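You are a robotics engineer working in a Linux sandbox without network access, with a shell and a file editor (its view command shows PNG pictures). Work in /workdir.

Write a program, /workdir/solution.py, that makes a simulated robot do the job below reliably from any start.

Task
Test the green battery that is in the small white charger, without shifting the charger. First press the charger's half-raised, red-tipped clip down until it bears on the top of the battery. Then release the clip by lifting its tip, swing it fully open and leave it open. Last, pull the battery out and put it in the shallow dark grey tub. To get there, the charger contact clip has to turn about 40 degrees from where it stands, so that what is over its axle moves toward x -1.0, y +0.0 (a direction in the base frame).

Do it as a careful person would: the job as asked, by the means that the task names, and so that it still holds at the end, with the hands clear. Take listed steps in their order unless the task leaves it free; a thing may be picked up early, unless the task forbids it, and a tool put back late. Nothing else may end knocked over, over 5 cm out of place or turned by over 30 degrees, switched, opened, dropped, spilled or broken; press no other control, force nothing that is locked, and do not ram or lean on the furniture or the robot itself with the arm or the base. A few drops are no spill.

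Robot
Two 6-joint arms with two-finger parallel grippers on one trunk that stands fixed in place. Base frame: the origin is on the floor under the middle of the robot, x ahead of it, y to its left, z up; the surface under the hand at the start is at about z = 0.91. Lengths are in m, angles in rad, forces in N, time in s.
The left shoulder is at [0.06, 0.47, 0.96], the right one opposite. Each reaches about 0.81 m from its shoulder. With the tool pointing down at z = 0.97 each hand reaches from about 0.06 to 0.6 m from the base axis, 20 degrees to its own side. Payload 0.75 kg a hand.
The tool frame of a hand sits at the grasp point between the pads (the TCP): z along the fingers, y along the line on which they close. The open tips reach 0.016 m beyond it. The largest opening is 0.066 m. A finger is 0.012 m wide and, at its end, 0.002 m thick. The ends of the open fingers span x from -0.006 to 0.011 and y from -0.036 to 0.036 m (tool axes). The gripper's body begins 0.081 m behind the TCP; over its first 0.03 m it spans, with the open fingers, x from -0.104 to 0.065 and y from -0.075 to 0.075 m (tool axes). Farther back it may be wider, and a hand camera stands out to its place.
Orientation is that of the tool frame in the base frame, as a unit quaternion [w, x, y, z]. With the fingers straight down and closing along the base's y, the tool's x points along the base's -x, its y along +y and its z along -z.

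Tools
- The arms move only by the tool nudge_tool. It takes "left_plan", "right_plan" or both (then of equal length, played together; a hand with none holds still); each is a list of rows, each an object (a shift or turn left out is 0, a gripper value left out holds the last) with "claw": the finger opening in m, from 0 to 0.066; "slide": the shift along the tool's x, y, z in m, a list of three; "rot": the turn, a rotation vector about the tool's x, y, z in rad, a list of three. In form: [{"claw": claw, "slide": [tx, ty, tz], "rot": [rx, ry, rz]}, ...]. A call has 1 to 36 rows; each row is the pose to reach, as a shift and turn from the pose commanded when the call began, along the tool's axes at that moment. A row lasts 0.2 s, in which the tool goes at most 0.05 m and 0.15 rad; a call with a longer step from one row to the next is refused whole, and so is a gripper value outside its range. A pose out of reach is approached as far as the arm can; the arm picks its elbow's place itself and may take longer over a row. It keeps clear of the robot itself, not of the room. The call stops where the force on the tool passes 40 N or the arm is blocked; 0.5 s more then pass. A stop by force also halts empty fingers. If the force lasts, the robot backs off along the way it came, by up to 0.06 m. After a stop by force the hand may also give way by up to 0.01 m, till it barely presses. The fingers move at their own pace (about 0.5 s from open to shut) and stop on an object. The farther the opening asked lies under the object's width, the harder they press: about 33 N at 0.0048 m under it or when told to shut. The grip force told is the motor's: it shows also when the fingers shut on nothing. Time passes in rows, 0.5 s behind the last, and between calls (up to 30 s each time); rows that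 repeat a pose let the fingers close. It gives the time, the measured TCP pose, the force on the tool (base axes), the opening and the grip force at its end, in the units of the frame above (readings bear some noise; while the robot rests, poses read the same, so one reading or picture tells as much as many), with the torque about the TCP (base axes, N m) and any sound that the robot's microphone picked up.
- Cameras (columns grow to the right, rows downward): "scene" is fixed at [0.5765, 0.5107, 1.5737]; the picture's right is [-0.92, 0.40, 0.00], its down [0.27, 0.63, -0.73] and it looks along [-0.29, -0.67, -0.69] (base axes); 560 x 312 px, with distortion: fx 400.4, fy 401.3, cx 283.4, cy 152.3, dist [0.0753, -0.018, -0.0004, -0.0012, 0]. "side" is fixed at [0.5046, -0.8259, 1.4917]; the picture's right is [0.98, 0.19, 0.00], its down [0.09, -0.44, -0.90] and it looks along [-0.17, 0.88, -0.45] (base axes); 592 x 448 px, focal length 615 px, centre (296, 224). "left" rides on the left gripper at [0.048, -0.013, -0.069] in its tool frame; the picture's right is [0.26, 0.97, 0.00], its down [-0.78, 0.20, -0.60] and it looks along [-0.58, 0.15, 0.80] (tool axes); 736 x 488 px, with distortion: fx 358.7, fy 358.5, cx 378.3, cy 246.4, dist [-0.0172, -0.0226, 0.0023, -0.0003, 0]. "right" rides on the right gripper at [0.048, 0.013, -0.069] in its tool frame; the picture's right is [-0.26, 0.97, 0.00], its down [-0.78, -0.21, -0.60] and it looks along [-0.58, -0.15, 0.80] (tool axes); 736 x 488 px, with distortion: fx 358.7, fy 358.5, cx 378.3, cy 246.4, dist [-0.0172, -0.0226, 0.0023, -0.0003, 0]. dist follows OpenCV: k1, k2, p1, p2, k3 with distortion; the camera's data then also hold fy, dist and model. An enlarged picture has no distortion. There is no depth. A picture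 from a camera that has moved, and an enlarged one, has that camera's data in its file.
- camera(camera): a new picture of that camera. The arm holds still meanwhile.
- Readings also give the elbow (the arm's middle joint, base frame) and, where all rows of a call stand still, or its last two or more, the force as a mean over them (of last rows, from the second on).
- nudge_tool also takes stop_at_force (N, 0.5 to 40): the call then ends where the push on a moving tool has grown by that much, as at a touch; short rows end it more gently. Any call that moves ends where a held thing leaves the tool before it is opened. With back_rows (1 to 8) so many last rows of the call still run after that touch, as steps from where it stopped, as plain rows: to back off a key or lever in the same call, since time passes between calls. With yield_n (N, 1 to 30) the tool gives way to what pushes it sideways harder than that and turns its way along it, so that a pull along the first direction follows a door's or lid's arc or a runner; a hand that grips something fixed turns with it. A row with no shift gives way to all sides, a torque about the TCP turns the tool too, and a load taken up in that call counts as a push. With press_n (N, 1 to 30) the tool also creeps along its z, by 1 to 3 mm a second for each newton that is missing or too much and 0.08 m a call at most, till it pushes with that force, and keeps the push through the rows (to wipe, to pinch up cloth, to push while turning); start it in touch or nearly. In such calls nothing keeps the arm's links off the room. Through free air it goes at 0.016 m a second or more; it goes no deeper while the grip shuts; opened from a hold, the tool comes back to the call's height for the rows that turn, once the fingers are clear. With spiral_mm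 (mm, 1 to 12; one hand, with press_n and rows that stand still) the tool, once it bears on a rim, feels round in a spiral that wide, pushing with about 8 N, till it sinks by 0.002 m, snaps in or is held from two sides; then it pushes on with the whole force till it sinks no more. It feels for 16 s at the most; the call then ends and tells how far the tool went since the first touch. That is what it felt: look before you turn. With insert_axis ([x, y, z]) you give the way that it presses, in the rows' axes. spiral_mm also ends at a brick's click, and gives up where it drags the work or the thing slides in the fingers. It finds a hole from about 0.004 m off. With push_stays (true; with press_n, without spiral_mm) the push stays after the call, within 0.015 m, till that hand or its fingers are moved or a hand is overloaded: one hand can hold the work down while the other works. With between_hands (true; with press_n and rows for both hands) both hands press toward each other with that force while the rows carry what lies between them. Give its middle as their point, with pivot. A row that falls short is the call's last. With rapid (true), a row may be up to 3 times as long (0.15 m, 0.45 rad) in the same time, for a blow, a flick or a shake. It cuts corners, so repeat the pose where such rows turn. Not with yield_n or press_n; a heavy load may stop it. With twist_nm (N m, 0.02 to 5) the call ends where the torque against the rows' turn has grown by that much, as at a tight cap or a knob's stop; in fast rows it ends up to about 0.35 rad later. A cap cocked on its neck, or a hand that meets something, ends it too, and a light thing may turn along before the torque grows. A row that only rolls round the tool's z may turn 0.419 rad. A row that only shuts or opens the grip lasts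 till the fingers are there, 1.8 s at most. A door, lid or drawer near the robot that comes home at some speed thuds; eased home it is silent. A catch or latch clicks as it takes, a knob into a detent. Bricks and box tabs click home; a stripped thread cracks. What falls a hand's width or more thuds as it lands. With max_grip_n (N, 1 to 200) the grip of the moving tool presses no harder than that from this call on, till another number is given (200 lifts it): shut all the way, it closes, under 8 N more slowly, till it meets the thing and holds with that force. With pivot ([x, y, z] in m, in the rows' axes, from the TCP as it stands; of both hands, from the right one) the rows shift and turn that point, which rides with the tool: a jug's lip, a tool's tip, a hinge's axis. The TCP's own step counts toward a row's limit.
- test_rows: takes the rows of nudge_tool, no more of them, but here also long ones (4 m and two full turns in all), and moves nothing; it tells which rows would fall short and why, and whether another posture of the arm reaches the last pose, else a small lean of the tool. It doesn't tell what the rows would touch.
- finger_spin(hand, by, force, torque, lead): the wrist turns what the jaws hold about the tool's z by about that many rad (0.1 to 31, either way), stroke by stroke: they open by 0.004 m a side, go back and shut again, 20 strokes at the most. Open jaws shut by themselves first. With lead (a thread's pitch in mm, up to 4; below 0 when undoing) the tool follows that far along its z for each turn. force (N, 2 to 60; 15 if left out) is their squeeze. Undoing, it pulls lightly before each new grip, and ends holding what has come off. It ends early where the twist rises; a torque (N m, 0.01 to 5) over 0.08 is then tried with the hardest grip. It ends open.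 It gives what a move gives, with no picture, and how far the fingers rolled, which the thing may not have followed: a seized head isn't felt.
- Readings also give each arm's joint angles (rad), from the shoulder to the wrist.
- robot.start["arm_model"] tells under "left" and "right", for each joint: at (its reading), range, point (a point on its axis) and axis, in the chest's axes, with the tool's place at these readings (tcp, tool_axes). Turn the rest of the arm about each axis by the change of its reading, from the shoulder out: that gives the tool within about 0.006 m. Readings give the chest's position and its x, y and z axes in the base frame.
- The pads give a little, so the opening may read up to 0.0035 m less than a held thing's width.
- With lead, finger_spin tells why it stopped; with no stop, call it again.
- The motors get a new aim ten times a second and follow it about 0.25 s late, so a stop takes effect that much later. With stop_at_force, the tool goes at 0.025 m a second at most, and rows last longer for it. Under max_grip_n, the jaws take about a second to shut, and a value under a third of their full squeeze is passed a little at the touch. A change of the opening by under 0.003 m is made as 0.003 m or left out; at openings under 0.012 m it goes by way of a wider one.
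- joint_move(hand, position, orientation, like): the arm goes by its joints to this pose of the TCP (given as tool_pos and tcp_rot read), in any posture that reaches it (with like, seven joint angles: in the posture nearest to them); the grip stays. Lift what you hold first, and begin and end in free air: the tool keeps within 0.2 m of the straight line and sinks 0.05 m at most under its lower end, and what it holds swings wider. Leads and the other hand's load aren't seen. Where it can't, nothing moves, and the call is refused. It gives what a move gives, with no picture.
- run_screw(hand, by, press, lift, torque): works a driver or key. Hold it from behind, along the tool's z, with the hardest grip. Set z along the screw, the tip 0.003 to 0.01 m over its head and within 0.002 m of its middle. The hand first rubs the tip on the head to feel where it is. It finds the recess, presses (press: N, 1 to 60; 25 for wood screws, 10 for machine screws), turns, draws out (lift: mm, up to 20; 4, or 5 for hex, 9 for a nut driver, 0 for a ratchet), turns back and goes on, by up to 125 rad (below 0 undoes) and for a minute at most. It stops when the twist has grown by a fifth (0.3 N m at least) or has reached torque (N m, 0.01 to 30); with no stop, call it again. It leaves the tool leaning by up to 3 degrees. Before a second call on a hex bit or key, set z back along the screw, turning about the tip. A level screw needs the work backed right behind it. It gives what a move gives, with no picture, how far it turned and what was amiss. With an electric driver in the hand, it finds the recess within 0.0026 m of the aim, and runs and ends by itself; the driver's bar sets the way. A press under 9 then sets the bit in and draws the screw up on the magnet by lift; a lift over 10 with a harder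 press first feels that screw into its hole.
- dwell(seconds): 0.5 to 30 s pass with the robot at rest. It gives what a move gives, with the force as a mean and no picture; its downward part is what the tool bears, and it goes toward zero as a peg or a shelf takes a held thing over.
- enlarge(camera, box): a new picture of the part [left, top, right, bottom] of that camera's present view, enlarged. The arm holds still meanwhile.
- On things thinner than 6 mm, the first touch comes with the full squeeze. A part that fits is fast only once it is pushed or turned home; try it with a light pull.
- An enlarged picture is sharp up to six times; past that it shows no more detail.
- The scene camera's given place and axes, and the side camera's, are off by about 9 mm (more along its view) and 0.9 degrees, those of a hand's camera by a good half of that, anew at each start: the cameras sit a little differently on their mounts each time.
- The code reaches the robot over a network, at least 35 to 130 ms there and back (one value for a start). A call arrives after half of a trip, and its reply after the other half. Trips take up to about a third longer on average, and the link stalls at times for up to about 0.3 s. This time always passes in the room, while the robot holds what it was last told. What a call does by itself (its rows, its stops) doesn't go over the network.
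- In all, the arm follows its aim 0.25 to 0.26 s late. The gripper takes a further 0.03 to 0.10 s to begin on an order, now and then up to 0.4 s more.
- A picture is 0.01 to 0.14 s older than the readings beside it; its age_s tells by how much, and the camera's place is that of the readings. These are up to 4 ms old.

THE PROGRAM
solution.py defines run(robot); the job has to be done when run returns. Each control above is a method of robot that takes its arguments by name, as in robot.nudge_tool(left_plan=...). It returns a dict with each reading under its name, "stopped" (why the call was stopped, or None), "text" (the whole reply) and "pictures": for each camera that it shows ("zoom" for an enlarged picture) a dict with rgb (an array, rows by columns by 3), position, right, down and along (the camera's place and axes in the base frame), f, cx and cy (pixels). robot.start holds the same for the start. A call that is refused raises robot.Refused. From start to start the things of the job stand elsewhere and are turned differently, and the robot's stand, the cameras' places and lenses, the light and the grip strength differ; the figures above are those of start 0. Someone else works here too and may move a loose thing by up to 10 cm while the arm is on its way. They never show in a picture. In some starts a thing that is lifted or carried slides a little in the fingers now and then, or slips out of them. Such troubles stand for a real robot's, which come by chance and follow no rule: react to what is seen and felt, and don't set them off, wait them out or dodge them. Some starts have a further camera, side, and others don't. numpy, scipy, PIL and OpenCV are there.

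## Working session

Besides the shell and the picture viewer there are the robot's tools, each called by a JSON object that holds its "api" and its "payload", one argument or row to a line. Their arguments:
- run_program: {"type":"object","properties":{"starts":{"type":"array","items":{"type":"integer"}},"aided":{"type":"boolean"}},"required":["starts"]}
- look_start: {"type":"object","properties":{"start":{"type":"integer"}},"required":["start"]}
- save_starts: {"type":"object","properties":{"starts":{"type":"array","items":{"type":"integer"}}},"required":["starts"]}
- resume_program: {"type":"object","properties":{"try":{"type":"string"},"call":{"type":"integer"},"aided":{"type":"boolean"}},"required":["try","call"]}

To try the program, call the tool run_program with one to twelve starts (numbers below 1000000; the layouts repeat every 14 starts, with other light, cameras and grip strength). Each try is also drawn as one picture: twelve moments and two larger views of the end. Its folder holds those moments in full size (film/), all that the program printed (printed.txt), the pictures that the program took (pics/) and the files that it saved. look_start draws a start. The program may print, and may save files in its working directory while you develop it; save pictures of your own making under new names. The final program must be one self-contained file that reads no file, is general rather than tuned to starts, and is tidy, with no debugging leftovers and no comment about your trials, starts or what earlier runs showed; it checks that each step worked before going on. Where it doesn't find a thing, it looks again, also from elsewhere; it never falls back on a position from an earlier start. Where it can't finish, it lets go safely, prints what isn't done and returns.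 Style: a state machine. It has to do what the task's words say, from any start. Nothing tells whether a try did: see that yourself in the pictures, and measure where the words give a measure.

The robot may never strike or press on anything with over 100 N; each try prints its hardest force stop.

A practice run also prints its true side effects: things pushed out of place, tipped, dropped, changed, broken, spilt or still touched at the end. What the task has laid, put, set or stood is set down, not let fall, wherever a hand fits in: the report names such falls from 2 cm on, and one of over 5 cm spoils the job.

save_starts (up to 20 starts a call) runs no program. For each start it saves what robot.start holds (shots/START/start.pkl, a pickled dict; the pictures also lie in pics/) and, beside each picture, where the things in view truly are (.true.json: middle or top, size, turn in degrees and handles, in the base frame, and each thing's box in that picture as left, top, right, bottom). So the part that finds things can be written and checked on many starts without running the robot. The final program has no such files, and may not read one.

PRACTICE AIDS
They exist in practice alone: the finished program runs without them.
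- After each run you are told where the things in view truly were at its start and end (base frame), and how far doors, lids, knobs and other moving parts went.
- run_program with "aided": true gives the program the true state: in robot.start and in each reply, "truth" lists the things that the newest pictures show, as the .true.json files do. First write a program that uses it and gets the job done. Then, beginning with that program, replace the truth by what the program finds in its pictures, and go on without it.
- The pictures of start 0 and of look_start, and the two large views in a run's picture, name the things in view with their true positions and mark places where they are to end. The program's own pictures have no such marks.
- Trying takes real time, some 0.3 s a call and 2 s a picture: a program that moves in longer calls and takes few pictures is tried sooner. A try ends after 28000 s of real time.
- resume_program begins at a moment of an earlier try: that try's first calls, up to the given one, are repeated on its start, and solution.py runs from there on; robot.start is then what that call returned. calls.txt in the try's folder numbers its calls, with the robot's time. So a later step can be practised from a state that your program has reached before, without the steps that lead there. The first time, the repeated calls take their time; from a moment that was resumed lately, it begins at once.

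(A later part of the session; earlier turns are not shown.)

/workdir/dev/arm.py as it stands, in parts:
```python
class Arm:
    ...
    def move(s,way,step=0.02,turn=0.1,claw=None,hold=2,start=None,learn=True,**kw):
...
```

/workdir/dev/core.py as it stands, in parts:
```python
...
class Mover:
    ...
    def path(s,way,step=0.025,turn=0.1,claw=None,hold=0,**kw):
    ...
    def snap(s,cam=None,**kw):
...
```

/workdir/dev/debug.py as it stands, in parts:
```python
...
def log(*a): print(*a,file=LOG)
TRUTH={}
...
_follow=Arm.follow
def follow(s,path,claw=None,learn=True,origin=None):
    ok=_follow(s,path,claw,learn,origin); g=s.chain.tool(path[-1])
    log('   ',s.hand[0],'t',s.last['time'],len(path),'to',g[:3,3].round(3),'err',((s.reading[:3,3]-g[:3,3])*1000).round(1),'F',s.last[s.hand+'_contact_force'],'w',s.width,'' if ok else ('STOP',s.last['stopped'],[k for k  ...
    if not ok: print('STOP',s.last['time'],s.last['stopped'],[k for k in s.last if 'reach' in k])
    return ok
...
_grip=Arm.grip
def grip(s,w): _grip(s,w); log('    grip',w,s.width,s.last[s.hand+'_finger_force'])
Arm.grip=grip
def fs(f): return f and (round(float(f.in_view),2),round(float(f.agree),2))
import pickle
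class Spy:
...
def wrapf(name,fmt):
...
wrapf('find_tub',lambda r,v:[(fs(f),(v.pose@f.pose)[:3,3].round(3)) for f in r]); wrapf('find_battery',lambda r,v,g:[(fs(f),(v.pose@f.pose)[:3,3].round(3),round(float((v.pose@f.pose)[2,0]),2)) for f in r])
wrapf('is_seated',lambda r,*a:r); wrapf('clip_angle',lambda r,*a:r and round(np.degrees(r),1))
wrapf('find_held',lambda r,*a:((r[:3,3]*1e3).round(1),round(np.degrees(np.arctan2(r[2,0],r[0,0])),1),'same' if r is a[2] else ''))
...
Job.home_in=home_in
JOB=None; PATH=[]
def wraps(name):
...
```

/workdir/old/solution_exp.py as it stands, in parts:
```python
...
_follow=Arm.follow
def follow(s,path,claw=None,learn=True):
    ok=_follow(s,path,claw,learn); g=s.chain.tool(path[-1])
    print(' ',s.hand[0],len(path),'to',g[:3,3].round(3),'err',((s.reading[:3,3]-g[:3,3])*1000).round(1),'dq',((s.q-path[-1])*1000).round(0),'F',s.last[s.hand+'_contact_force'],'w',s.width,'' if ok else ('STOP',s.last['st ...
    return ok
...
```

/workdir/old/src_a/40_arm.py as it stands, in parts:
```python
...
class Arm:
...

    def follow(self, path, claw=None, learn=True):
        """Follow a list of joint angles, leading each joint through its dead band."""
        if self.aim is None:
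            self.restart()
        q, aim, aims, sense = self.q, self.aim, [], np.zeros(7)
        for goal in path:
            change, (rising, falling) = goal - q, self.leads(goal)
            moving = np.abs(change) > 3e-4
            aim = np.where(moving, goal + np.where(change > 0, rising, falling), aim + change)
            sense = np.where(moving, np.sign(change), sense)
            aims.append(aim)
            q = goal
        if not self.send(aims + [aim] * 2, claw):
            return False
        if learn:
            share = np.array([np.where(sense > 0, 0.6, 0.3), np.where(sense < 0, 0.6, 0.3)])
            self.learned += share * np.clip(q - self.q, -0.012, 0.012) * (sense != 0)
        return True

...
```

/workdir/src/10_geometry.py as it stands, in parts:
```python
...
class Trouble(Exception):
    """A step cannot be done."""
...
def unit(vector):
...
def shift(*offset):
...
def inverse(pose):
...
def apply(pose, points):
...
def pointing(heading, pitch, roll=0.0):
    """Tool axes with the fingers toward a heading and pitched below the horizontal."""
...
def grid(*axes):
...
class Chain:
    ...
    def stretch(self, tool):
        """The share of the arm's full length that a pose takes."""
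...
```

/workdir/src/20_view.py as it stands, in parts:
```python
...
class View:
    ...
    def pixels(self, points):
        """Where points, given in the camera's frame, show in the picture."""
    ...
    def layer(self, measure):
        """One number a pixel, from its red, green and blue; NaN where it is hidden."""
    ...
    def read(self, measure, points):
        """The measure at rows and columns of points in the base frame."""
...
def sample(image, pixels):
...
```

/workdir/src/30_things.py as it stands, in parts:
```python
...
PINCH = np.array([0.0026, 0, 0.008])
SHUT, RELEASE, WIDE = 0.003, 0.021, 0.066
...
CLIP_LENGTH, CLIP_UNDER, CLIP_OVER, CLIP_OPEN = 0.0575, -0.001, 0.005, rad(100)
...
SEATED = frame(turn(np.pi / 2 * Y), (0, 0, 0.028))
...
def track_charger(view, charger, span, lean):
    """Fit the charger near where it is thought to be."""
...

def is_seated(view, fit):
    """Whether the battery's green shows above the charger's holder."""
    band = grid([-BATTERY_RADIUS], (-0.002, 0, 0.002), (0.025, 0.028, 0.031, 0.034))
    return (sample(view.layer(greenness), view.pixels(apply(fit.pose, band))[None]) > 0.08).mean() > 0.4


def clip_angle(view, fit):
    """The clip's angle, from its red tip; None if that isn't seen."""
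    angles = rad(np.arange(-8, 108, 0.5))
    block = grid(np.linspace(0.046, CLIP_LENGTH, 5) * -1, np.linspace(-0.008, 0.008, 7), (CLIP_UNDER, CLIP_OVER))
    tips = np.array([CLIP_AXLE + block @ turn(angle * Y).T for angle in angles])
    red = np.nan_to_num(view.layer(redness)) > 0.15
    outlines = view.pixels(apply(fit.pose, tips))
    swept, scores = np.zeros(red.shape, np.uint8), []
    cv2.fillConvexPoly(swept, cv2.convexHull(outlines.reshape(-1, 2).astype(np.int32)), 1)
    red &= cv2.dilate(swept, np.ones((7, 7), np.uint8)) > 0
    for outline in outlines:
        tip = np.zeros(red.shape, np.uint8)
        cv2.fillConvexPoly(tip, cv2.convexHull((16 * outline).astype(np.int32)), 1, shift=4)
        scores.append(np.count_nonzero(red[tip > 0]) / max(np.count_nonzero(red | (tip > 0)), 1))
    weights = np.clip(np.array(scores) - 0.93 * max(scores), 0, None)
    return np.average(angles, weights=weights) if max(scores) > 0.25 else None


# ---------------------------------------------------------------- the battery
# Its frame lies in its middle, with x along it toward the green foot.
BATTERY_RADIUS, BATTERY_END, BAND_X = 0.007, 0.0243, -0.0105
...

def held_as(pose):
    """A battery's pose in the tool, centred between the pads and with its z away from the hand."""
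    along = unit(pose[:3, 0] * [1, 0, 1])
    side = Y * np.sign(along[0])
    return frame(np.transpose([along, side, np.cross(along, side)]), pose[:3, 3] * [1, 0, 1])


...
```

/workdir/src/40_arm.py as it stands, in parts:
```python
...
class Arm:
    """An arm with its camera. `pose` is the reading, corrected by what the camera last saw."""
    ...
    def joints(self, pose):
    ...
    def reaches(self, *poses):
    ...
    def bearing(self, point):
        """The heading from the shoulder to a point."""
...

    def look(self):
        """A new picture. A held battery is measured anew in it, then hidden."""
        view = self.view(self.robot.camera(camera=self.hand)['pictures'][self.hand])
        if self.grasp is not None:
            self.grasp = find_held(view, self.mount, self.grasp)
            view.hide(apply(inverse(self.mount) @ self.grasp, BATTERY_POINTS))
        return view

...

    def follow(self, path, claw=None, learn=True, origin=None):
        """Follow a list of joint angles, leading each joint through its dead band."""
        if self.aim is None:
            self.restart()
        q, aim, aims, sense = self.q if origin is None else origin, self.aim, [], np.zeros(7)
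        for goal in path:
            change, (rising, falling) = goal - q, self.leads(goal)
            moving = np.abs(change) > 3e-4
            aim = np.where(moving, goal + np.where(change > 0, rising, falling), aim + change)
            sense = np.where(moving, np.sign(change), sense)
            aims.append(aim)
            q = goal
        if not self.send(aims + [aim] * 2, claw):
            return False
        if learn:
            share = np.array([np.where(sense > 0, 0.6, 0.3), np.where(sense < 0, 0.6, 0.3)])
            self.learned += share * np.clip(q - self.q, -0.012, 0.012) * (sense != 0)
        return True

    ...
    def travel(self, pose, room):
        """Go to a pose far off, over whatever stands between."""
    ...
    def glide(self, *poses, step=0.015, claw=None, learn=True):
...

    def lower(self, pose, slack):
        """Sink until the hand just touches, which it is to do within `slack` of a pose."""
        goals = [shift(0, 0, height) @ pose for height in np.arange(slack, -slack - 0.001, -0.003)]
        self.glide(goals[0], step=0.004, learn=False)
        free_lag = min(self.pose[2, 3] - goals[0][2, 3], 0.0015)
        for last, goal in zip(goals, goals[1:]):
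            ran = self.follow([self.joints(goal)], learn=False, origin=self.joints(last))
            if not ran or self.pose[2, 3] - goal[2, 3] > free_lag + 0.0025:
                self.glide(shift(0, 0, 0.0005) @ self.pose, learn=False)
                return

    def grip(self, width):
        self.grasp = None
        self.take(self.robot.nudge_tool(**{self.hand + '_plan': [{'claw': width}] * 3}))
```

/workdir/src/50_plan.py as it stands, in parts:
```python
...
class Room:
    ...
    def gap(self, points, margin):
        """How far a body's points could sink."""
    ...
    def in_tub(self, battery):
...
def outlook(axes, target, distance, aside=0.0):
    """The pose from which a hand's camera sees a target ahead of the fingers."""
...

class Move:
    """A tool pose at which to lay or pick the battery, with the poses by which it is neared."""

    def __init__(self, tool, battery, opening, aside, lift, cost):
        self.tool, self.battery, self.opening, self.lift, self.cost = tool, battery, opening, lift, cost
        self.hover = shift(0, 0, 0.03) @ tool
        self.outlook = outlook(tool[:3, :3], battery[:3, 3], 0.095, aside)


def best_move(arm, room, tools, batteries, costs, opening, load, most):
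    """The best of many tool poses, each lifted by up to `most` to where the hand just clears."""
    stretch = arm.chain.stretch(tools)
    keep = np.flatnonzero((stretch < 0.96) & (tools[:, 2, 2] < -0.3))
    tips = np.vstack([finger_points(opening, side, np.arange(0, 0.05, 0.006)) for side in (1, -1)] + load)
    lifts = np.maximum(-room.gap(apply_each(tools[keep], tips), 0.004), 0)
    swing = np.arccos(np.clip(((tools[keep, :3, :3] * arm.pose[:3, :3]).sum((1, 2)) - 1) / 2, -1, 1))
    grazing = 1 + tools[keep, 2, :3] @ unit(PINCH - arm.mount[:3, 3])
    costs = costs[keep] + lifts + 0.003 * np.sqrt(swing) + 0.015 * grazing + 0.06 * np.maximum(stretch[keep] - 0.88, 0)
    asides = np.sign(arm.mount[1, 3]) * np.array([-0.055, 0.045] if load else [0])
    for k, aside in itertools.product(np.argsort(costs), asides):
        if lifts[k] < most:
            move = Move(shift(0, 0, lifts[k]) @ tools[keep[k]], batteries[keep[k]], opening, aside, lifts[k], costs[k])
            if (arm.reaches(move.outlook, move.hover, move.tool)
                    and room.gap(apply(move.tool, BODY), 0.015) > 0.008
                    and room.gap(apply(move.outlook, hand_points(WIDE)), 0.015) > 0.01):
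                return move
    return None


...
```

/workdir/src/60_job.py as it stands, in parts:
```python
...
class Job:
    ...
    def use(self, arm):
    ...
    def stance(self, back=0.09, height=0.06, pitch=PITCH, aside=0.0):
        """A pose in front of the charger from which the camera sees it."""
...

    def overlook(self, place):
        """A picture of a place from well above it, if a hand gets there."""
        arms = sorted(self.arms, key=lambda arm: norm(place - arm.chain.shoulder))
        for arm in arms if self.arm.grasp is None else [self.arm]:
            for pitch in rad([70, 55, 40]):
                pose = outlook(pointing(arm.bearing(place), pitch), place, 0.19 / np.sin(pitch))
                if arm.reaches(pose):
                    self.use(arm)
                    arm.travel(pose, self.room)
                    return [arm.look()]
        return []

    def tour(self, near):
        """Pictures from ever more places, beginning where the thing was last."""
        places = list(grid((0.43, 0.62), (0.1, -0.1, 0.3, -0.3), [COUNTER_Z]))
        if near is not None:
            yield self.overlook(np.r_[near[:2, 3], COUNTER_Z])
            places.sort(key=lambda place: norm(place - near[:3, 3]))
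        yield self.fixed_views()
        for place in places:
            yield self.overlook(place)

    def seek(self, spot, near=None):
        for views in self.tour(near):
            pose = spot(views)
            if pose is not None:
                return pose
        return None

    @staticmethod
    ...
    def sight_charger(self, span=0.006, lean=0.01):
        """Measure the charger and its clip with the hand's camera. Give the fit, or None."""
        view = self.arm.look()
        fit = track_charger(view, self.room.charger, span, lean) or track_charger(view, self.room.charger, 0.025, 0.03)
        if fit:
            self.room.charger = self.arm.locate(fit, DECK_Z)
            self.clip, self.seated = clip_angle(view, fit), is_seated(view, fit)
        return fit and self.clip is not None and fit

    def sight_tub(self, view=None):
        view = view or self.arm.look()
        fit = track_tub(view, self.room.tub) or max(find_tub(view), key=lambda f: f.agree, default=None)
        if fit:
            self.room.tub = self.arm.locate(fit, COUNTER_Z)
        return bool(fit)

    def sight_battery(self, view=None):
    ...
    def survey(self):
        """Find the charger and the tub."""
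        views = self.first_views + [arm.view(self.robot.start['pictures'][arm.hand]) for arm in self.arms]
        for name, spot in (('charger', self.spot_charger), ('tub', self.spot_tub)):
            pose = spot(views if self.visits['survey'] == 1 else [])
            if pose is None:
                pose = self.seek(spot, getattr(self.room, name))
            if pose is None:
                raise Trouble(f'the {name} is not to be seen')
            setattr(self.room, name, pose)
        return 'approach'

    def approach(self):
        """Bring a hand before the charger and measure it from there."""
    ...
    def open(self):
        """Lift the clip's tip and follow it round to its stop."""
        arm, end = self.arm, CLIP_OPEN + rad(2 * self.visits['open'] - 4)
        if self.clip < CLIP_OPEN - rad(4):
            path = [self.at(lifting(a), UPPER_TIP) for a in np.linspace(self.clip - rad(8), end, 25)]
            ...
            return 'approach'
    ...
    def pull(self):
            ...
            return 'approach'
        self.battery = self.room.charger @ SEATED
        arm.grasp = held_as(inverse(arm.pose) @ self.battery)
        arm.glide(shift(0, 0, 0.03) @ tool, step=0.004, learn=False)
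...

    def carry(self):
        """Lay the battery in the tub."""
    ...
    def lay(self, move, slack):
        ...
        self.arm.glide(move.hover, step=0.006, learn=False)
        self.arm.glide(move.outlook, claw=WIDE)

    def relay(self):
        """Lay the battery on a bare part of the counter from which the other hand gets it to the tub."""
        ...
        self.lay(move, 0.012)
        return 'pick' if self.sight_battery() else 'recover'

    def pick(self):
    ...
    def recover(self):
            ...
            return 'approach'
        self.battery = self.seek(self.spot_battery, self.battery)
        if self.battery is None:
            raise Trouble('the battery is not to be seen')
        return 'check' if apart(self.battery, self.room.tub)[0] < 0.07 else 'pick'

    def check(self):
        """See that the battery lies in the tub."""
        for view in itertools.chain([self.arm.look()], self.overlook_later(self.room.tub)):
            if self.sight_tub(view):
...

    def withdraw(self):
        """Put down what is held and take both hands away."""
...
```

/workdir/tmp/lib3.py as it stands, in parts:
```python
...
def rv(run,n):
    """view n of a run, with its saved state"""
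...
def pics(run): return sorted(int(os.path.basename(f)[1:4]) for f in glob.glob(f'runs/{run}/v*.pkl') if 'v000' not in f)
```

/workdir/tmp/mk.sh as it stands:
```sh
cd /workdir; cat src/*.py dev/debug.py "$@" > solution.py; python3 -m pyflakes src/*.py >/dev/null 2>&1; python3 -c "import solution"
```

{"api": "run_program", "payload": {
  "starts": [0,2,3,5,6,7],
  "aided": true
}}

```text
start 0: the program ran to its end; ended at 163 s after 91 calls; force stops 0; side effects: none; picture: runs/014_start0/film.png
truly, at the start (base frame, m): charger contact clip middle [0.533, 0.16, 1.008], turned to 45.0 degrees (shut -4.0, open 100.0); rechargeable battery middle [0.538, 0.16, 0.955], turned 90.0 degrees; battery tub top [0.506, -0.104, 0.914], turned -14.0 degrees; teal hand towel middle [0.479, -0.369, 0.913], its own corners [[0.634, -0.517, 0.913], [0.636, -0.235, 0.914], [0.333, -0.227, 0.913], [0.33, -0.509, 0.915]], 100% lying open; battery charger middle [0.525, 0.16, 0.949], turned -90.0 degrees; white hand towel middle [0.479, -0.699, 0.913], its own corners [[0.634, -0.847, 0.913], [0.636, -0.565, 0.913], [0.333, -0.557, 0.913], [0.33, -0.839, 0.915]], 100% lying open; empty can middle [0.42, 0.55, 0.967], turned 56.0 degrees
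truly, at the end (base frame, m): charger contact clip middle [0.565, 0.159, 1.018], turned to 100.0 degrees (shut -4.0, open 100.0); rechargeable battery middle [0.507, -0.101, 0.921], turned 90.0 degrees; battery tub top [0.506, -0.104, 0.914], turned -14.0 degrees; empty can middle [0.42, 0.55, 0.967], turned 56.0 degrees; teal hand towel middle [0.479, -0.369, 0.913], its own corners [[0.634, -0.517, 0.913], [0.636, -0.235, 0.914], [0.333, -0.227, 0.913], [0.33, -0.509, 0.915]], 100% lying open; empty can middle [0.42, 0.64, 0.967], turned -101.0 degrees; battery charger middle [0.525, 0.159, 0.949], turned -90.0 degrees; battery tub middle [0.506, -0.104, 0.92], turned -14.0 degrees
truly, parts that move: charger contact clip turns from -4 (shut) to 100 (open) degrees: 45 at the start, -0 to 100 on the way, 100 at the end; dehumidifier power button slides from 0 (shut) to 3 (open) mm: -0 at the start, -0 to -0 on the way, -0 at the end; battery charger socket switch turns from -9 (shut) to 9 (open) degrees: 9 at the start, 9 to 9 on the way, 9 at the end; hand vacuum power button slides from 0 (shut) to 2 (open) mm: -0 at the start, -0 to -0 on the way, -0 at the end
survey approach press open pull carry relay pick carry check withdraw

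start 2: the program ran to its end; ended at 167 s after 95 calls; force stops 0; side effects: none; picture: runs/014_start2/film.png
truly, at the start (base frame, m): charger contact clip middle [0.533, 0.11, 1.008], turned to 45.0 degrees (shut -4.0, open 100.0); rechargeable battery middle [0.538, 0.11, 0.955], turned 90.0 degrees; battery tub top [0.408, -0.194, 0.914], turned 18.0 degrees; teal hand towel middle [0.479, -0.419, 0.913], its own corners [[0.634, -0.567, 0.913], [0.636, -0.285, 0.914], [0.333, -0.277, 0.913], [0.33, -0.559, 0.915]], 100% lying open; battery charger middle [0.525, 0.11, 0.949], turned -90.0 degrees; empty can middle [0.42, 0.5, 0.967], turned 56.0 degrees; battery tub middle [0.408, -0.194, 0.92], turned 18.0 degrees; white hand towel middle [0.479, -0.749, 0.913], its own corners [[0.634, -0.897, 0.913], [0.636, -0.615, 0.913], [0.333, -0.607, 0.913], [0.33, -0.889, 0.915]], 100% lying open
truly, at the end (base frame, m): charger contact clip middle [0.565, 0.109, 1.018], turned to 100.0 degrees (shut -4.0, open 100.0); rechargeable battery middle [0.41, -0.188, 0.921], turned 108.0 degrees; battery tub top [0.408, -0.194, 0.914], turned 18.0 degrees; empty can middle [0.42, 0.5, 0.967], turned 56.0 degrees; battery tub middle [0.408, -0.194, 0.92], turned 18.0 degrees; teal hand towel middle [0.479, -0.419, 0.913], its own corners [[0.634, -0.567, 0.913], [0.636, -0.285, 0.914], [0.333, -0.277, 0.913], [0.33, -0.559, 0.915]], 100% lying open; empty can middle [0.42, 0.59, 0.967], turned -101.0 degrees; empty can middle [0.42, 0.68, 0.967], turned -143.0 degrees; battery charger middle [0.525, 0.109, 0.949], turned -90.0 degrees
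truly, parts that move: charger contact clip turns from -4 (shut) to 100 (open) degrees: 45 at the start, -0 to 100 on the way, 100 at the end; dehumidifier power button slides from 0 (shut) to 3 (open) mm: -0 at the start, -0 to -0 on the way, -0 at the end; battery charger socket switch turns from -9 (shut) to 9 (open) degrees: 9 at the start, 9 to 9 on the way, 9 at the end; hand vacuum power button slides from 0 (shut) to 2 (open) mm: -0 at the start, -0 to -0 on the way, -0 at the end
survey approach press open pull carry relay pick carry check withdraw

start 3: the program ran to its end; ended at 149 s after 87 calls; force stops 0; side effects: none; picture: runs/014_start3/film.png
truly, at the start (base frame, m): charger contact clip middle [0.533, 0.11, 1.008], turned to 45.0 degrees (shut -4.0, open 100.0); rechargeable battery middle [0.538, 0.11, 0.955], turned 90.0 degrees; battery tub top [0.43, -0.189, 0.914], turned -108.0 degrees; battery tub middle [0.43, -0.189, 0.92], turned -108.0 degrees; battery charger middle [0.525, 0.11, 0.949], turned -90.0 degrees; empty can middle [0.42, 0.5, 0.967], turned 56.0 degrees
truly, at the end (base frame, m): charger contact clip middle [0.565, 0.11, 1.018], turned to 100.0 degrees (shut -4.0, open 100.0); rechargeable battery middle [0.43, -0.187, 0.921], turned 174.0 degrees; battery tub top [0.43, -0.189, 0.914], turned -108.0 degrees; teal hand towel middle [0.479, -0.419, 0.913], its own corners [[0.634, -0.567, 0.913], [0.636, -0.285, 0.914], [0.333, -0.277, 0.913], [0.33, -0.559, 0.915]], 100% lying open; battery tub middle [0.43, -0.189, 0.92], turned -108.0 degrees; battery charger middle [0.525, 0.11, 0.949], turned -90.0 degrees
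truly, parts that move: charger contact clip turns from -4 (shut) to 100 (open) degrees: 45 at the start, 0.1 to 100 on the way, 100 at the end; battery charger socket switch turns from -9 (shut) to 9 (open) degrees: 9 at the start, 9 to 9 on the way, 9 at the end; hand vacuum power button slides from 0 (shut) to 2 (open) mm: -0 at the start, -0 to -0 on the way, -0 at the end
survey approach press open pull carry relay pick carry check withdraw

start 5: the program ran to its end; ended at 85 s after 45 calls; force stops 0; side effects: none; picture: runs/014_start5/film.png
truly, at the start (base frame, m): charger contact clip middle [0.533, 0.11, 1.008], turned to 45.0 degrees (shut -4.0, open 100.0); rechargeable battery middle [0.538, 0.11, 0.955], turned 90.0 degrees; battery tub top [0.402, -0.09, 0.914], turned 5.0 degrees; battery tub middle [0.402, -0.09, 0.92], turned 5.0 degrees; battery charger middle [0.525, 0.11, 0.949], turned -90.0 degrees; empty can middle [0.42, 0.5, 0.967], turned 56.0 degrees; empty can middle [0.42, 0.59, 0.967], turned -101.0 degrees
truly, at the end (base frame, m): charger contact clip middle [0.563, 0.111, 1.018], turned to 97.7 degrees (shut -4.0, open 100.0); rechargeable battery middle [0.407, -0.107, 0.921], turned 96.0 degrees; battery tub top [0.402, -0.091, 0.914], turned 5.0 degrees; empty can middle [0.42, 0.5, 0.967], turned 56.0 degrees; teal hand towel middle [0.479, -0.419, 0.913], its own corners [[0.634, -0.567, 0.913], [0.636, -0.285, 0.914], [0.333, -0.277, 0.913], [0.33, -0.559, 0.915]], 100% lying open; empty can middle [0.42, 0.59, 0.967], turned -101.0 degrees; battery tub middle [0.402, -0.091, 0.92], turned 5.0 degrees; empty can middle [0.42, 0.68, 0.967], turned -143.0 degrees; battery charger middle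 [0.525, 0.111, 0.949], turned -90.0 degrees
truly, parts that move: charger contact clip turns from -4 (shut) to 100 (open) degrees: 45 at the start, 0.3 to 97.7 on the way, 97.7 at the end; battery charger socket switch turns from -9 (shut) to 9 (open) degrees: 9 at the start, 9 to 9 on the way, 9 at the end
survey approach press open pull carry check withdraw

start 6: the program ran to its end; ended at 133 s after 83 calls; force stops 0; side effects: none; picture: runs/014_start6/film.png
truly, at the start (base frame, m): charger contact clip middle [0.583, 0.16, 1.008], turned to 45.0 degrees (shut -4.0, open 100.0); rechargeable battery middle [0.588, 0.16, 0.955], turned 90.0 degrees; battery tub top [0.611, -0.047, 0.914], turned 115.0 degrees; teal hand towel middle [0.529, -0.369, 0.913], its own corners [[0.684, -0.517, 0.913], [0.686, -0.235, 0.914], [0.383, -0.227, 0.913], [0.38, -0.509, 0.915]], 100% lying open; battery charger middle [0.575, 0.16, 0.949], turned -90.0 degrees; white hand towel middle [0.529, -0.699, 0.913], its own corners [[0.684, -0.847, 0.913], [0.686, -0.565, 0.913], [0.383, -0.557, 0.913], [0.38, -0.839, 0.915]], 100% lying open; empty can middle [0.47, 0.55, 0.967], turned 56.0 degrees
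truly, at the end (base frame, m): charger contact clip middle [0.615, 0.159, 1.018], turned to 100.0 degrees (shut -4.0, open 100.0); rechargeable battery middle [0.618, -0.056, 0.921], turned 172.0 degrees; battery tub top [0.611, -0.047, 0.914], turned 115.0 degrees; empty can middle [0.47, 0.55, 0.967], turned 56.0 degrees; teal hand towel middle [0.529, -0.369, 0.913], its own corners [[0.684, -0.517, 0.913], [0.686, -0.235, 0.914], [0.383, -0.227, 0.913], [0.38, -0.509, 0.915]], 100% lying open; empty can middle [0.47, 0.64, 0.967], turned -101.0 degrees; battery charger middle [0.575, 0.159, 0.949], turned -90.0 degrees
truly, parts that move: charger contact clip turns from -4 (shut) to 100 (open) degrees: 45 at the start, -0.1 to 100 on the way, 100 at the end; dehumidifier power button slides from 0 (shut) to 3 (open) mm: -0 at the start, -0 to -0 on the way, -0 at the end; battery charger socket switch turns from -9 (shut) to 9 (open) degrees: 9 at the start, 9 to 9 on the way, 9 at the end; hand vacuum power button slides from 0 (shut) to 2 (open) mm: -0 at the start, -0 to -0 on the way, -0 at the end
survey approach press open pull carry relay pick carry check withdraw

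start 7: the program ran to its end; ended at 82 s after 46 calls; force stops 0; side effects: none; picture: runs/014_start7/film.png
truly, at the start (base frame, m): charger contact clip middle [0.533, -0.09, 1.008], turned to 45.0 degrees (shut -4.0, open 100.0); rechargeable battery middle [0.538, -0.09, 0.955], turned 90.0 degrees; battery tub top [0.365, -0.224, 0.914], turned 118.0 degrees; battery tub middle [0.365, -0.224, 0.92], turned 118.0 degrees; empty can middle [0.42, 0.3, 0.967], turned 56.0 degrees; battery charger middle [0.525, -0.09, 0.949], turned -90.0 degrees; empty can middle [0.42, 0.39, 0.967], turned -101.0 degrees
truly, at the end (base frame, m): charger contact clip middle [0.564, -0.09, 1.018], turned to 99.4 degrees (shut -4.0, open 100.0); rechargeable battery middle [0.362, -0.223, 0.921], turned 28.0 degrees; battery tub top [0.366, -0.223, 0.914], turned 118.0 degrees; empty can middle [0.42, 0.39, 0.967], turned -101.0 degrees; empty can middle [0.42, 0.3, 0.967], turned 56.0 degrees; empty can middle [0.42, 0.48, 0.967], turned -143.0 degrees; battery tub middle [0.366, -0.223, 0.92], turned 118.0 degrees; teal hand towel middle [0.479, -0.619, 0.913], its own corners [[0.634, -0.767, 0.913], [0.636, -0.485, 0.914], [0.333, -0.477, 0.913], [0.33, -0.759, 0.915]], 100% lying open; battery charger middle [0.525, -0.09, 0.949], turned -90.0 degrees
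truly, parts that move: charger contact clip turns from -4 (shut) to 100 (open) degrees: 45 at the start, 0.2 to 99.4 on the way, 99.4 at the end; battery charger socket switch turns from -9 (shut) to 9 (open) degrees: 9 at the start, 9 to 9 on the way, 9 at the end
survey approach press open pull carry check withdraw
```

```bash
cd /workdir; cp -r src old/src_b; cat > tmp/lg.sh <<'EOF'
# usage: lg.sh run from [to]
awk -v a="== $2" -v b="== ${3:-zzz}" 'index($0,a)==1{p=1} index($0,b)==1{p=0} p' runs/$1/log.txt | sed -E 's/  */ /g; s/array//g; s/ F \[[^]]*\]//; s/ \(rger[^)]*\)//; s/\(clip,[^)]*\) //; s/ [0-9.]+s$//; s/, /,/g' | cut -c1-170
EOF
sh tmp/lg.sh 014_start5 carry; for s in 0 2 3 5 6 7; do grep -A1 -B3 "clip_angle" runs/014_start$s/log.txt | grep -o "clip,[-0-9.]*\|clip_angle [-0-9.]*\|track_charger ([0-9., ]*)" | sed 's/track_charger//; s/clip_angle/est/' | tr '\n' ' '; echo; done
```

```text
== carry left 54.3
 pic 29 scene (tery,[0.483,0.11,0.986],1,90.0) (tub*,[0.402,-0.09,0.914],None,5.0)
 pic 30 side (tery,[0.483,0.11,0.986],1,90.0) (tub*,[0.402,-0.09,0.914],None,5.0)
 find_tub [((1.0,1.0),([ 0.409,-0.091,0.915]))]
 find_tub [((1.0,0.97),([ 0.411,-0.094,0.909]))]
 plan (([ 0.394,-0.089,0.936]),'z',([ 0.39,-0.38,-0.84]),'x',([0.9 ,0.36,0.25]),'lift',6.4,'cost',14.9,'open',0.021,'str',0.93)
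 l t 62.1 29 to [ 0.367 -0.004 0.971] err [ 1.1 -0.2 -0.9] w 0.0126 
 pic 32 left (tery,[0.383,-0.009,0.961],73,-77.0) (tub*,[0.402,-0.09,0.914],None,5.0)
 find_held (([12. ,0. ,14.4]),39.1,'')
 track_tub (0.53,0.97)
 located [ 0.402 -0.0851 0.91 ] yaw 5.9 rise -4.0 lean [ 1.5 -2.6 -1.1]
 plan (([ 0.385,-0.085,0.936]),'z',([ 0.46,-0.34,-0.82]),'x',([0.86,0.41,0.31]),'lift',6.4,'cost',9.9,'open',0.021,'str',0.92)
 l t 64.5 6 to [ 0.385 -0.085 0.97 ] err [ 1.3 2.1 -2.7] w 0.0126 
 l t 65.7 1 to [ 0.385 -0.085 0.97 ] err [ 1.1 0.9 -1.3] w 0.0126 
 pic 35 left (tery,[0.402,-0.087,0.961],77,-75.0) (tub*,[0.402,-0.09,0.914],None,5.0)
 find_held (([12. ,0. ,14.4]),39.1,'')
 track_tub (0.41,0.92)
 located [ 0.4011 -0.0873 0.91 ] yaw 5.5 rise -1.9 lean [ 1.1 -2.9 -1.1]
 plan (([ 0.384,-0.087,0.936]),'z',([ 0.46,-0.35,-0.82]),'x',([0.86,0.4 ,0.31]),'lift',6.4,'cost',9.5,'open',0.021,'str',0.92)
 l t 67.1 1 to [ 0.384 -0.087 0.967] err [ 0.3 -1.8 0.1] w 0.0126 
 l t 69.3 6 to [ 0.384 -0.087 0.946] err [0.6 0.7 0.9] w 0.0126 
 l t 70.5 1 to [ 0.384 -0.087 0.943] err [1.3 0.5 3.1] w 0.0126 
 l t 71.8 1 to [ 0.384 -0.087 0.94 ] err [1.7 0.6 4. ] w 0.0126 
 l t 73.0 1 to [ 0.386 -0.087 0.945] err [-0.4 0.7 -1.3] w 0.0126 
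 grip 0.021 0.0207 0.2
 l t 76.3 5 to [ 0.384 -0.087 0.967] err [ 1.3 0.8 -0.1] w 0.0207 
 l t 78.5 6 to [ 0.351 -0.005 0.976] err [-0.4 0.5 1.7] w 0.066 
== check left 78.5
 pic 44 left (tery,[0.407,-0.107,0.921],90,96.0) (tub*,[0.402,-0.091,0.914],None,5.0)
 track_tub (0.91,0.97)
 located [ 0.4031 -0.086 0.91 ] yaw 5.5 rise 0.8 lean [ 2.8 -2.8 -1.1]
 find_battery [((0.98,0.88),([ 0.403,-0.09 ,0.93 ]),-0.06)]
== withdraw left 78.5
 l t 85.2 27 to [0.28 0.35 1.166] err [1.1 0.5 2.8] w 0.066 
clip,45.0  (1.0, 0.89) est 47.0 clip,45.0  (1.0, 0.78) est 47.0 clip,0.1  (1.0, 0.89) est 0.2 clip,100.0  (1.0, 0.8) est 98.3 clip,100.0  (1.0, 0.91) est 93.3 
 (1.0, 0.69) est 48.4 clip,45.0  (1.0, 0.75) est 47.2 clip,0.3  (1.0, 0.86) est 0.3 clip,99.9  (1.0, 0.84) est 97.7 clip,99.9  (1.0, 0.71) est 94.3 
clip,45.0  (1.0, 0.78) est 47.5 clip,45.0  (1.0, 0.76) est 47.3 clip,0.1  (1.0, 0.87) est 0.2 clip,100.0  (1.0, 0.8) est 98.4 clip,100.0  (1.0, 0.76) est 95.3 
clip,45.0  (1.0, 0.87) est 46.8 clip,45.0  (1.0, 0.78) est 47.1 clip,0.3  (1.0, 0.9) est 0.0 clip,97.7  (1.0, 0.78) est 96.0 clip,97.7  (1.0, 0.79) est 93.0 
clip,45.0  (1.0, 0.79) est 48.1 clip,45.0  (1.0, 0.77) est 47.2 clip,0.2  (1.0, 0.8) est 0.2 clip,100.0  (1.0, 0.79) est 98.6 clip,100.0  (1.0, 0.85) est 94.6 
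clip,45.0  (1.0, 0.91) est 46.9 clip,45.0  (1.0, 0.75) est 47.0 clip,0.2  (1.0, 0.89) est 0.1 clip,99.4  (1.0, 0.78) est 97.1 clip,99.4  (1.0, 0.88) est 90.9 
```

```bash
cd /workdir; sh tmp/lg.sh 014_start6 relay
```

```text
== relay left 50.3
 pic 31 scene (tery,[0.531,0.159,0.984],0,90.0) (tub*,[0.611,-0.047,0.914],None,115.0)
 pic 32 side (tery,[0.531,0.159,0.984],0,90.0) (tub*,[0.611,-0.047,0.914],None,115.0)
 plan (([ 0.436,-0.012,0.924]),'z',([ 0.12,-0.56,-0.82]),'x',([ 0.17,-0.8 ,0.58]),'lift',3.0,'cost',2.7,'open',0.021,'str',0.87)
 l t 59.7 25 to [0.483 0.03 1.004] err [1.2 2.1 0.7] w 0.013 
 pic 34 left (tery,[0.491,0.015,1.006],89,-168.0) (tub*,[0.611,-0.047,0.914],None,115.0)
 find_held (([14.1,0. ,14.2]),31.1,'')
 plan (([ 0.436,-0.011,0.925]),'z',([ 0.11,-0.51,-0.86]),'x',([ 0.18,-0.84,0.52]),'lift',3.0,'cost',-0.7,'open',0.021,'str',0.89)
 l t 62.0 6 to [ 0.436 -0.011 0.961] err [ 0.5 0.3 -3.8] w 0.013 
 l t 63.2 1 to [ 0.436 -0.011 0.961] err [-0.2 -0.4 1.1] w 0.013 
 pic 37 left (tery,[0.442,-0.029,0.961],85,-167.0) (tub*,[0.611,-0.047,0.914],None,115.0)
 find_held (([14.1,0. ,14.2]),31.1,'')
 plan (([ 0.436,-0.011,0.925]),'z',([ 0.11,-0.51,-0.86]),'x',([ 0.18,-0.84,0.52]),'lift',3.0,'cost',-1.3,'open',0.021,'str',0.89)
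 l t 64.5 1 to [ 0.436 -0.011 0.961] err [ 0.3 1. -0. ] w 0.013 
 l t 66.5 5 to [ 0.436 -0.011 0.943] err [-0.2 -0.5 -0.9] w 0.013 
 l t 67.6 1 to [ 0.436 -0.011 0.94 ] err [-0.4 -0.3 -0.5] w 0.013 
 l t 68.8 1 to [ 0.436 -0.011 0.937] err [-0.1 -0.7 -0.4] w 0.013 
 l t 69.9 1 to [ 0.436 -0.011 0.934] err [ 0.2 -1. 0.6] w 0.013 
 l t 71.1 1 to [ 0.436 -0.011 0.931] err [ 0.1 -1. 1.2] w 0.013 
 l t 72.2 1 to [ 0.436 -0.011 0.928] err [ 0. -0.9 1.3] w 0.013 
 l t 73.4 1 to [ 0.436 -0.011 0.925] err [-0.2 -0.8 0.2] w 0.013 
 l t 74.5 1 to [ 0.436 -0.011 0.922] err [-0.8 -0.5 -0. ] w 0.013 
 l t 75.7 1 to [ 0.436 -0.011 0.919] err [-0.4 -1.2 2.4] w 0.013 
 l t 76.9 1 to [ 0.436 -0.012 0.922] err [ 1. -1.4 4.4] w 0.013 
 grip 0.021 0.0209 0.1
 l t 80.4 6 to [ 0.436 -0.011 0.961] err [ 0.7 -0. 3.1] w 0.0209 
 l t 82.3 5 to [0.485 0.025 1.008] err [ 0.1 -2.2 1.6] w 0.0655 
 pic 52 left (tery,[0.446,-0.03,0.917],90,-167.0) (tub*,[0.611,-0.047,0.914],None,115.0)
 find_battery [((1.0,0.98),([ 0.445,-0.031,0.907]),0.05)]
== pick left 82.3
 l t 88.8 23 to [0.28 0.35 1.159] err [1.4 1.3 3.4] w 0.0655 
 plan (([ 0.447,-0.038,0.924]),'z',([-0.14,0.63,-0.77]),'x',([-0.17,0.75,0.64]),'lift',2.3,'cost',25.2,'open',0.032,'str',0.87)
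 r t 94.2 18 to [ 0.458 -0.086 0.994] err [ 0.2 -2.7 0. ] w 0.0659 
 pic 56 right (tery,[0.446,-0.03,0.917],90,-167.0) (tub*,[0.611,-0.047,0.914],None,115.0)
 find_battery [((1.0,0.97),([ 0.445,-0.025,0.918]),-0.0)]
 plan (([ 0.447,-0.032,0.924]),'z',([-0.13,0.63,-0.77]),'x',([-0.16,0.75,0.64]),'lift',2.3,'cost',21.9,'open',0.032,'str',0.88)
 r t 96.3 5 to [ 0.447 -0.032 0.954] err [-1.6 1.2 -1.2] w 0.0659 
 pic 58 right (tery,[0.446,-0.03,0.917],90,-167.0) (tub*,[0.611,-0.047,0.914],None,115.0)
 find_battery [((1.0,0.82),([ 0.446,-0.03 ,0.92 ]),0.01)]
 plan (([ 0.448,-0.037,0.924]),'z',([-0.13,0.63,-0.77]),'x',([-0.16,0.75,0.64]),'lift',2.3,'cost',21.7,'open',0.032,'str',0.87)
 r t 97.6 1 to [ 0.448 -0.037 0.957] err [ 0.2 -0.4 0.3] w 0.0659 
 grip 0.032 0.032 0.0
 r t 100.9 5 to [ 0.448 -0.037 0.939] err [-0.6 -1. -3.9] w 0.032 
 r t 102.1 1 to [ 0.448 -0.037 0.936] err [-0. -0.4 -2.6] w 0.032 
 r t 103.3 1 to [ 0.448 -0.037 0.933] err [ 0.2 0.2 -2.8] w 0.032 
 r t 104.4 1 to [ 0.448 -0.037 0.93 ] err [0.6 0.1 0.1] w 0.0324 
 r t 105.6 1 to [ 0.448 -0.037 0.93 ] err [1.2 1.9 3.6] w 0.032 
 grip 0.0 0.0119 22.0
 r t 108.7 4 to [ 0.448 -0.037 0.957] err [1. 0.9 0.9] w 0.0119 
== carry right 108.7
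 pic 68 scene (tery,[0.447,-0.03,0.94],90,-167.0) (tub*,[0.611,-0.047,0.914],None,115.0)
 pic 69 side (tery,[0.447,-0.03,0.94],90,-167.0) (tub*,[0.611,-0.047,0.914],None,115.0)
 find_tub [((1.0,0.98),([ 0.591,-0.057,0.917]))]
 find_tub [((1.0,0.97),([ 0.615,-0.025,0.925]))]
 plan (([ 0.589,-0.064,0.939]),'z',([ 0.3 ,0.6 ,-0.74]),'x',([-0.04,0.78,0.62]),'lift',2.5,'cost',7.2,'open',0.021,'str',0.93)
 r t 111.7 6 to [ 0.522 -0.105 0.986] err [ 0. -0.6 -1.3] w 0.0119 
 pic 71 right (tery,[0.525,-0.098,0.969],90,172.0) (tub*,[0.611,-0.047,0.914],None,115.0)
 find_held (([-6.9,0. ,15.2]),-139.9,'')
 track_tub (0.67,0.98)
 located [ 0.611 -0.0509 0.91 ] yaw 113.3 rise -9.6 lean [-1.4 -1.9 0. ]
 plan (([ 0.603,-0.055,0.943]),'z',([ 0.39,0.64,-0.66]),'x',([-0.31,0.77,0.56]),'lift',8.5,'cost',12.0,'open',0.021,'str',0.92)
 r t 114.2 7 to [ 0.603 -0.055 0.983] err [ 0.9 0.2 -2.8] w 0.0119 
 pic 73 right (tery,[0.609,-0.046,0.966],89,-179.0) (tub*,[0.611,-0.047,0.914],None,115.0)
 find_held (([-7.4,0. ,14.6]),-135.9,'')
 track_tub (0.41,1.0)
 located [ 0.612 -0.0507 0.91 ] yaw 114.1 rise -3.5 lean [-1.6 -0.7 0. ]
 plan (([ 0.61 ,-0.062,0.94 ]),'z',([ 0.31,0.65,-0.69]),'x',([-0.04,0.74,0.67]),'lift',3.5,'cost',9.0,'open',0.021,'str',0.95)
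 r t 116.2 4 to [ 0.61 -0.062 0.973] err [-0. 0.1 -0.5] w 0.0119 
 r t 118.3 6 to [ 0.61 -0.062 0.952] err [-1. -0.7 -6. ] w 0.0119 
 r t 119.5 1 to [ 0.61 -0.062 0.949] err [-0.6 -0.5 -5. ] w 0.0119 
 r t 120.7 1 to [ 0.61 -0.062 0.946] err [ 0.2 -0.6 -3.2] w 0.0119 
 r t 121.8 1 to [ 0.611 -0.063 0.943] err [-0.3 0.7 2.2] w 0.0119 
 grip 0.021 0.0209 0.0
 r t 125.1 5 to [ 0.61 -0.062 0.973] err [ 1.3 -0.2 4.3] w 0.0209 
 r t 127.3 6 to [ 0.543 -0.107 0.983] err [-2.4 0.2 1. ] w 0.0655 
== check right 127.3
 pic 82 right (tery,[0.618,-0.056,0.921],90,172.0) (tub*,[0.611,-0.047,0.914],None,115.0)
 track_tub (0.66,0.93)
 located [ 0.6107 -0.0532 0.91 ] yaw 113.8 rise -1.3 lean [-3.4 1.1 0.1]
 find_battery [((0.83,0.8),([ 0.61 ,-0.068,0.933]),0.03)]
== withdraw right 127.3
 r t 132.7 22 to [ 0.28 -0.35 1.17] err [-1.2 -0.5 1.6] w 0.0655 
```

```bash
cd /workdir; python3 - <<'EOF'
p='src/40_arm.py'; s=open(p).read()
s=s.replace("def follow(self, path, claw=None, learn=True, origin=None):","def follow(self, path, claw=None, learn=True):").replace("self.q if origin is None else origin, self.aim","self.q, self.aim")
a=s.index("    def lower(self"); b=s.index("    def grip(self")
s=s[:a]+'''    def lower(self, pose, slack):
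        """Sink until the hand just touches, which it is to do within `slack` of a pose."""
        top = shift(0, 0, slack) @ pose
        if not self.glide(top, step=0.003, learn=False):
            return
        lead = self.aim - self.joints(top)

        def sink_to(height):
            return self.send([self.joints(shift(0, 0, height) @ pose) + lead] * 2, None)

        for height in np.arange(slack - 0.003, -slack - 0.0031, -0.003):
            before = self.pose[2, 3]
            if not sink_to(height):
                return
            lag = self.pose[2, 3] - pose[2, 3] - height
            if lag > 0.006 or (lag > 0.003 and before - self.pose[2, 3] < 0.001):
                sink_to(height + lag - 0.001)
                return

'''+s[b:]
open(p,'w').write(s)

p='src/50_plan.py'; s=open(p).read()
s=s.replace('''    swing = np.arccos(np.clip(((tools[keep, :3, :3] * arm.pose[:3, :3]).sum((1, 2)) - 1) / 2, -1, 1))
    grazing = 1 + tools[keep, 2, :3] @ unit(PINCH - arm.mount[:3, 3])
    costs = costs[keep] + lifts + 0.003 * np.sqrt(swing) + 0.015 * grazing + 0.06 * np.maximum(stretch[keep] - 0.88, 0)
''','''    costs = costs[keep] + lifts + awkwardness(arm, tools[keep])
''').replace('''    stretch = arm.chain.stretch(tools)
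    keep = np.flatnonzero((stretch < 0.96) &''','''    keep = np.flatnonzero((arm.chain.stretch(tools) < 0.96) &''')
s=s.replace('''class Move:''','''def awkwardness(arm, tools):
    """A cost for poses that are turned far from the present one, far out, or give a grazing view."""
    swing = np.arccos(np.clip(((tools[:, :3, :3] * arm.pose[:3, :3]).sum((1, 2)) - 1) / 2, -1, 1))
    grazing = 1 + tools[:, 2, :3] @ unit(PINCH - arm.mount[:3, 3])
    return 0.003 * np.sqrt(swing) + 0.015 * grazing + 0.06 * np.maximum(arm.chain.stretch(tools) - 0.88, 0)


def plan_overlook(arm, room, place, height):
    """A pose some way above a place from which the camera looks steeply down at it, or None."""
    heading = arm.bearing(place)
    poses = np.array([outlook(pointing(heading + aside, pitch, roll), place, height / np.sin(pitch))
                      for aside, pitch, roll in grid((0, -0.5, 0.5), rad([85, 70, 55, 42]), rad(np.arange(-160, 161, 40)))])
    for pose in poses[np.argsort(awkwardness(arm, poses) + 0.03 * (1 + poses[:, 2, 2]))]:
        if arm.reaches(pose) and room.gap(apply(pose, arm.points(WIDE)), 0.02) > 0.015:
            return pose
    return None


class Move:''')
open(p,'w').write(s)

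p='src/30_things.py'; s=open(p).read()
a=s.index("def is_seated("); b=s.index("def clip_angle(")
s=s[:a]+s[b:]
s=s.replace('''def held_as(pose):''','''def shows_green(view, pose, start, end):
    """Whether a stretch of a battery, at a pose in the camera, shows in the picture."""
    points = grid(np.linspace(start, end, 5), (-0.002, 0, 0.002), [-BATTERY_RADIUS])
    return (sample(view.layer(greenness), view.pixels(apply(pose, points))[None]) > 0.08).mean() > 0.4


def held_as(pose):''')
open(p,'w').write(s)

p='src/60_job.py'; s=open(p).read()
s=s.replace("self.clip, self.seated = clip_angle(view, fit), is_seated(view, fit)","self.clip, self.seated = clip_angle(view, fit), shows_green(view, fit.pose @ SEATED, -0.006, 0.003)")
a=s.index("    def overlook(self, place):"); b=s.index("    def tour(self")
s=s[:a]+'''    def overlook(self, place, height=0.19):
        """A picture of a place from above, if a hand gets there."""
        arms = sorted(self.arms, key=lambda arm: norm(place - arm.chain.shoulder) - 0.2 * (arm is self.arm))
        for arm in arms if self.arm.grasp is None else [self.arm]:
            pose = plan_overlook(arm, self.room, place, height)
            if pose is not None:
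                self.use(arm)
                arm.travel(pose, self.room)
                return [arm.look()]
        return []

'''+s[b:]
s=s.replace("arm, end = self.arm, CLIP_OPEN + rad(2 * self.visits['open'] - 4)","arm, end = self.arm, CLIP_OPEN + rad(min(2 * self.visits['open'] - 3, 3))")
s=s.replace("self.clip < CLIP_OPEN - rad(4)","self.clip < CLIP_OPEN - rad(4.5)")
a=s.index("        self.battery = self.room.charger @ SEATED"); b=s.index("    def carry(self):")
s=s[:a]+'''        arm.grasp = held_as(inverse(arm.pose) @ self.room.charger @ SEATED)
        arm.glide(shift(0, 0, 0.015) @ tool, step=0.003, learn=False)
        if not shows_green(arm.snap(), inverse(arm.mount) @ arm.grasp, 0.012, 0.018):
            arm.lower(tool, 0.003)
            arm.grip(0.03)
            arm.glide(self.stance())
            return 'approach'
        arm.glide(shift(0, 0, 0.03) @ tool, step=0.005, learn=False)
        arm.glide(self.stance(0.06, 0.075), step=0.01)
        del self.undone['pull']
        return 'carry'

'''+s[b:]
s=s.replace("arm.grasp = held_as(inverse(arm.pose) @ self.battery)","arm.grasp = held_as(inverse(move.tool) @ move.battery)")
s=s.replace('''        self.arm.glide(move.outlook, claw=WIDE)

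    def relay''','''        self.arm.grip(WIDE)

    def relay''')
s=s.replace('''        return 'pick' if self.sight_battery() else 'recover'
''','''        return 'pick'
''')
a=s.index("        for view in itertools.chain([self.arm.look()]"); b=s.index("    def withdraw(self):")
s=s[:a]+'''        for height in (0.09, 0.14):
            for view in self.overlook(self.room.tub[:3, 3], height):
                if self.sight_tub(view) and self.sight_battery(view):
                    if not self.room.in_tub(self.battery):
                        return 'pick'
                    del self.undone['check']
                    return 'done'
        self.room.tub = self.seek(self.spot_tub, self.room.tub, 'the tub')
        return 'recover'

'''+s[b:]
s=s.replace('''        view = view or self.arm.look()
        fits = [f for f in find_battery''','''        view = view or self.arm.look()
        view.pose = self.arm.pose @ self.arm.mount
        fits = [f for f in find_battery''')
s=s.replace('''    def seek(self, spot, near=None):
        for views in self.tour(near):
            pose = spot(views)
            if pose is not None:
                return pose
        return None
''','''    def seek(self, spot, near, name=None, first=()):
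        """Look until a thing is spotted. If it is not, give None or, if it is named, give up."""
        for views in itertools.chain([first], self.tour(near)):
            pose = spot(views)
            if pose is not None:
                return pose
        if name:
            raise Trouble(f'{name} is not to be seen')
        return None
''')
a=s.index("        for name, spot in (('charger'"); b=s.index("        return 'approach'\n\n    def approach")
s=s[:a]+'''        if self.room.charger is None:
            self.room.charger = self.seek(self.spot_charger, None, 'the charger', views)
            self.room.tub = self.seek(self.spot_tub, None, 'the tub', views)
        else:
            self.room.charger = self.seek(self.spot_charger, self.room.charger, 'the charger')
'''+s[b:]
s=s.replace('''        self.battery = self.seek(self.spot_battery, self.battery)
        if self.battery is None:
            raise Trouble('the battery is not to be seen')
''','''        self.battery = self.seek(self.spot_battery, self.battery, 'the battery')
''')
open(p,'w').write(s)

p='src/40_arm.py'; s=open(p).read()
s=s.replace('''    def look(self):
        """A new picture. A held battery is measured anew in it, then hidden."""
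        view = self.view(self.robot.camera(camera=self.hand)['pictures'][self.hand])
''','''    def snap(self):
        return self.view(self.robot.camera(camera=self.hand)['pictures'][self.hand])

    def look(self):
        """A new picture. A held battery is measured anew in it, then hidden."""
        view = self.snap()
''')
open(p,'w').write(s)

p='dev/debug.py'; s=open(p).read()
s=s.replace("def follow(s,path,claw=None,learn=True,origin=None):\n    ok=_follow(s,path,claw,learn,origin)","def follow(s,path,claw=None,learn=True):\n    ok=_follow(s,path,claw,learn)")
s=s.replace("wrapf('is_seated'","wrapf('shows_green'")
s=s.replace("def grip(s,w): _grip(s,w);","""def grip(s,w):
    if s.grasp is not None:
        s.snap(); b=TRUTH.get('rechargeable battery'); NOTE.append(f"rel z={b and b['centre'][2]}")
    _grip(s,w);""")
s=s.replace("JOB=None; PATH=[]","""_lower=Arm.lower
def lower(s,pose,slack):
    zs=[]; snd=s.send
    def send(a,c): r=snd(a,c); zs.append(round((s.pose[2,3]-pose[2,3])*1e3,1)); return r
    s.send=send
    try: _lower(s,pose,slack)
    finally: del s.send
    log('    lower',slack,zs,'xy',((s.pose-pose)[:2,3]*1e3).round(1))
Arm.lower=lower
JOB=None; PATH=[]; NOTE=PATH""")
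open(p,'w').write(s)
EOF
cat > tmp/c1.py <<'EOF'
import sys; sys.path.insert(0,'tmp')
import lib3
from lib3 import *
import inspect
src=open('src/30_things.py').read(); a=src.index('def clip_angle'); b=src.index('# ---------------------------------------------------------------- the battery')
D=[]
for run in sorted(os.path.basename(d) for d in glob.glob('runs/014*')):
    for n in pics(run)[2:6]:
        v,S=rv(run,n); f=track_charger(v,S['charger'],.012,.02); D.append((v,f,S['truth']['charger contact clip']['now']))
for r0,r1,u,o in ((.046,.0575,-.001,.005),(.047,.0585,-.001,.005),(.048,.0585,-.001,.005),(.048,.0595,-.001,.005),(.048,.0585,-.002,.005)):
    g=dict(vars(lib3)); exec(src[a:b].replace('0.046, CLIP_LENGTH',f'{r0},{r1}').replace('(CLIP_UNDER, CLIP_OVER)',f'({u},{o})'),g)
    e=np.array([np.degrees(g['clip_angle'](v,f))-t for v,f,t in D]).reshape(-1,4); print(r0,r1,u,o,e.mean(0).round(1),e.std(0).round(1))
EOF
python3 tmp/c1.py; sh tmp/mk.sh
```

```text
Traceback (most recent call last):
  File "/workdir/tmp/c1.py", line 12, in <module>
    e=np.array([np.degrees(g['clip_angle'](v,f))-t for v,f,t in D]).reshape(-1,4); print(r0,r1,u,o,e.mean(0).round(1),e.std(0).round(1))
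                           ~~~~~~~~~~~~~~~^^^^^
  File "<string>", line 7, in clip_angle
AttributeError: 'NoneType' object has no attribute 'pose'
```

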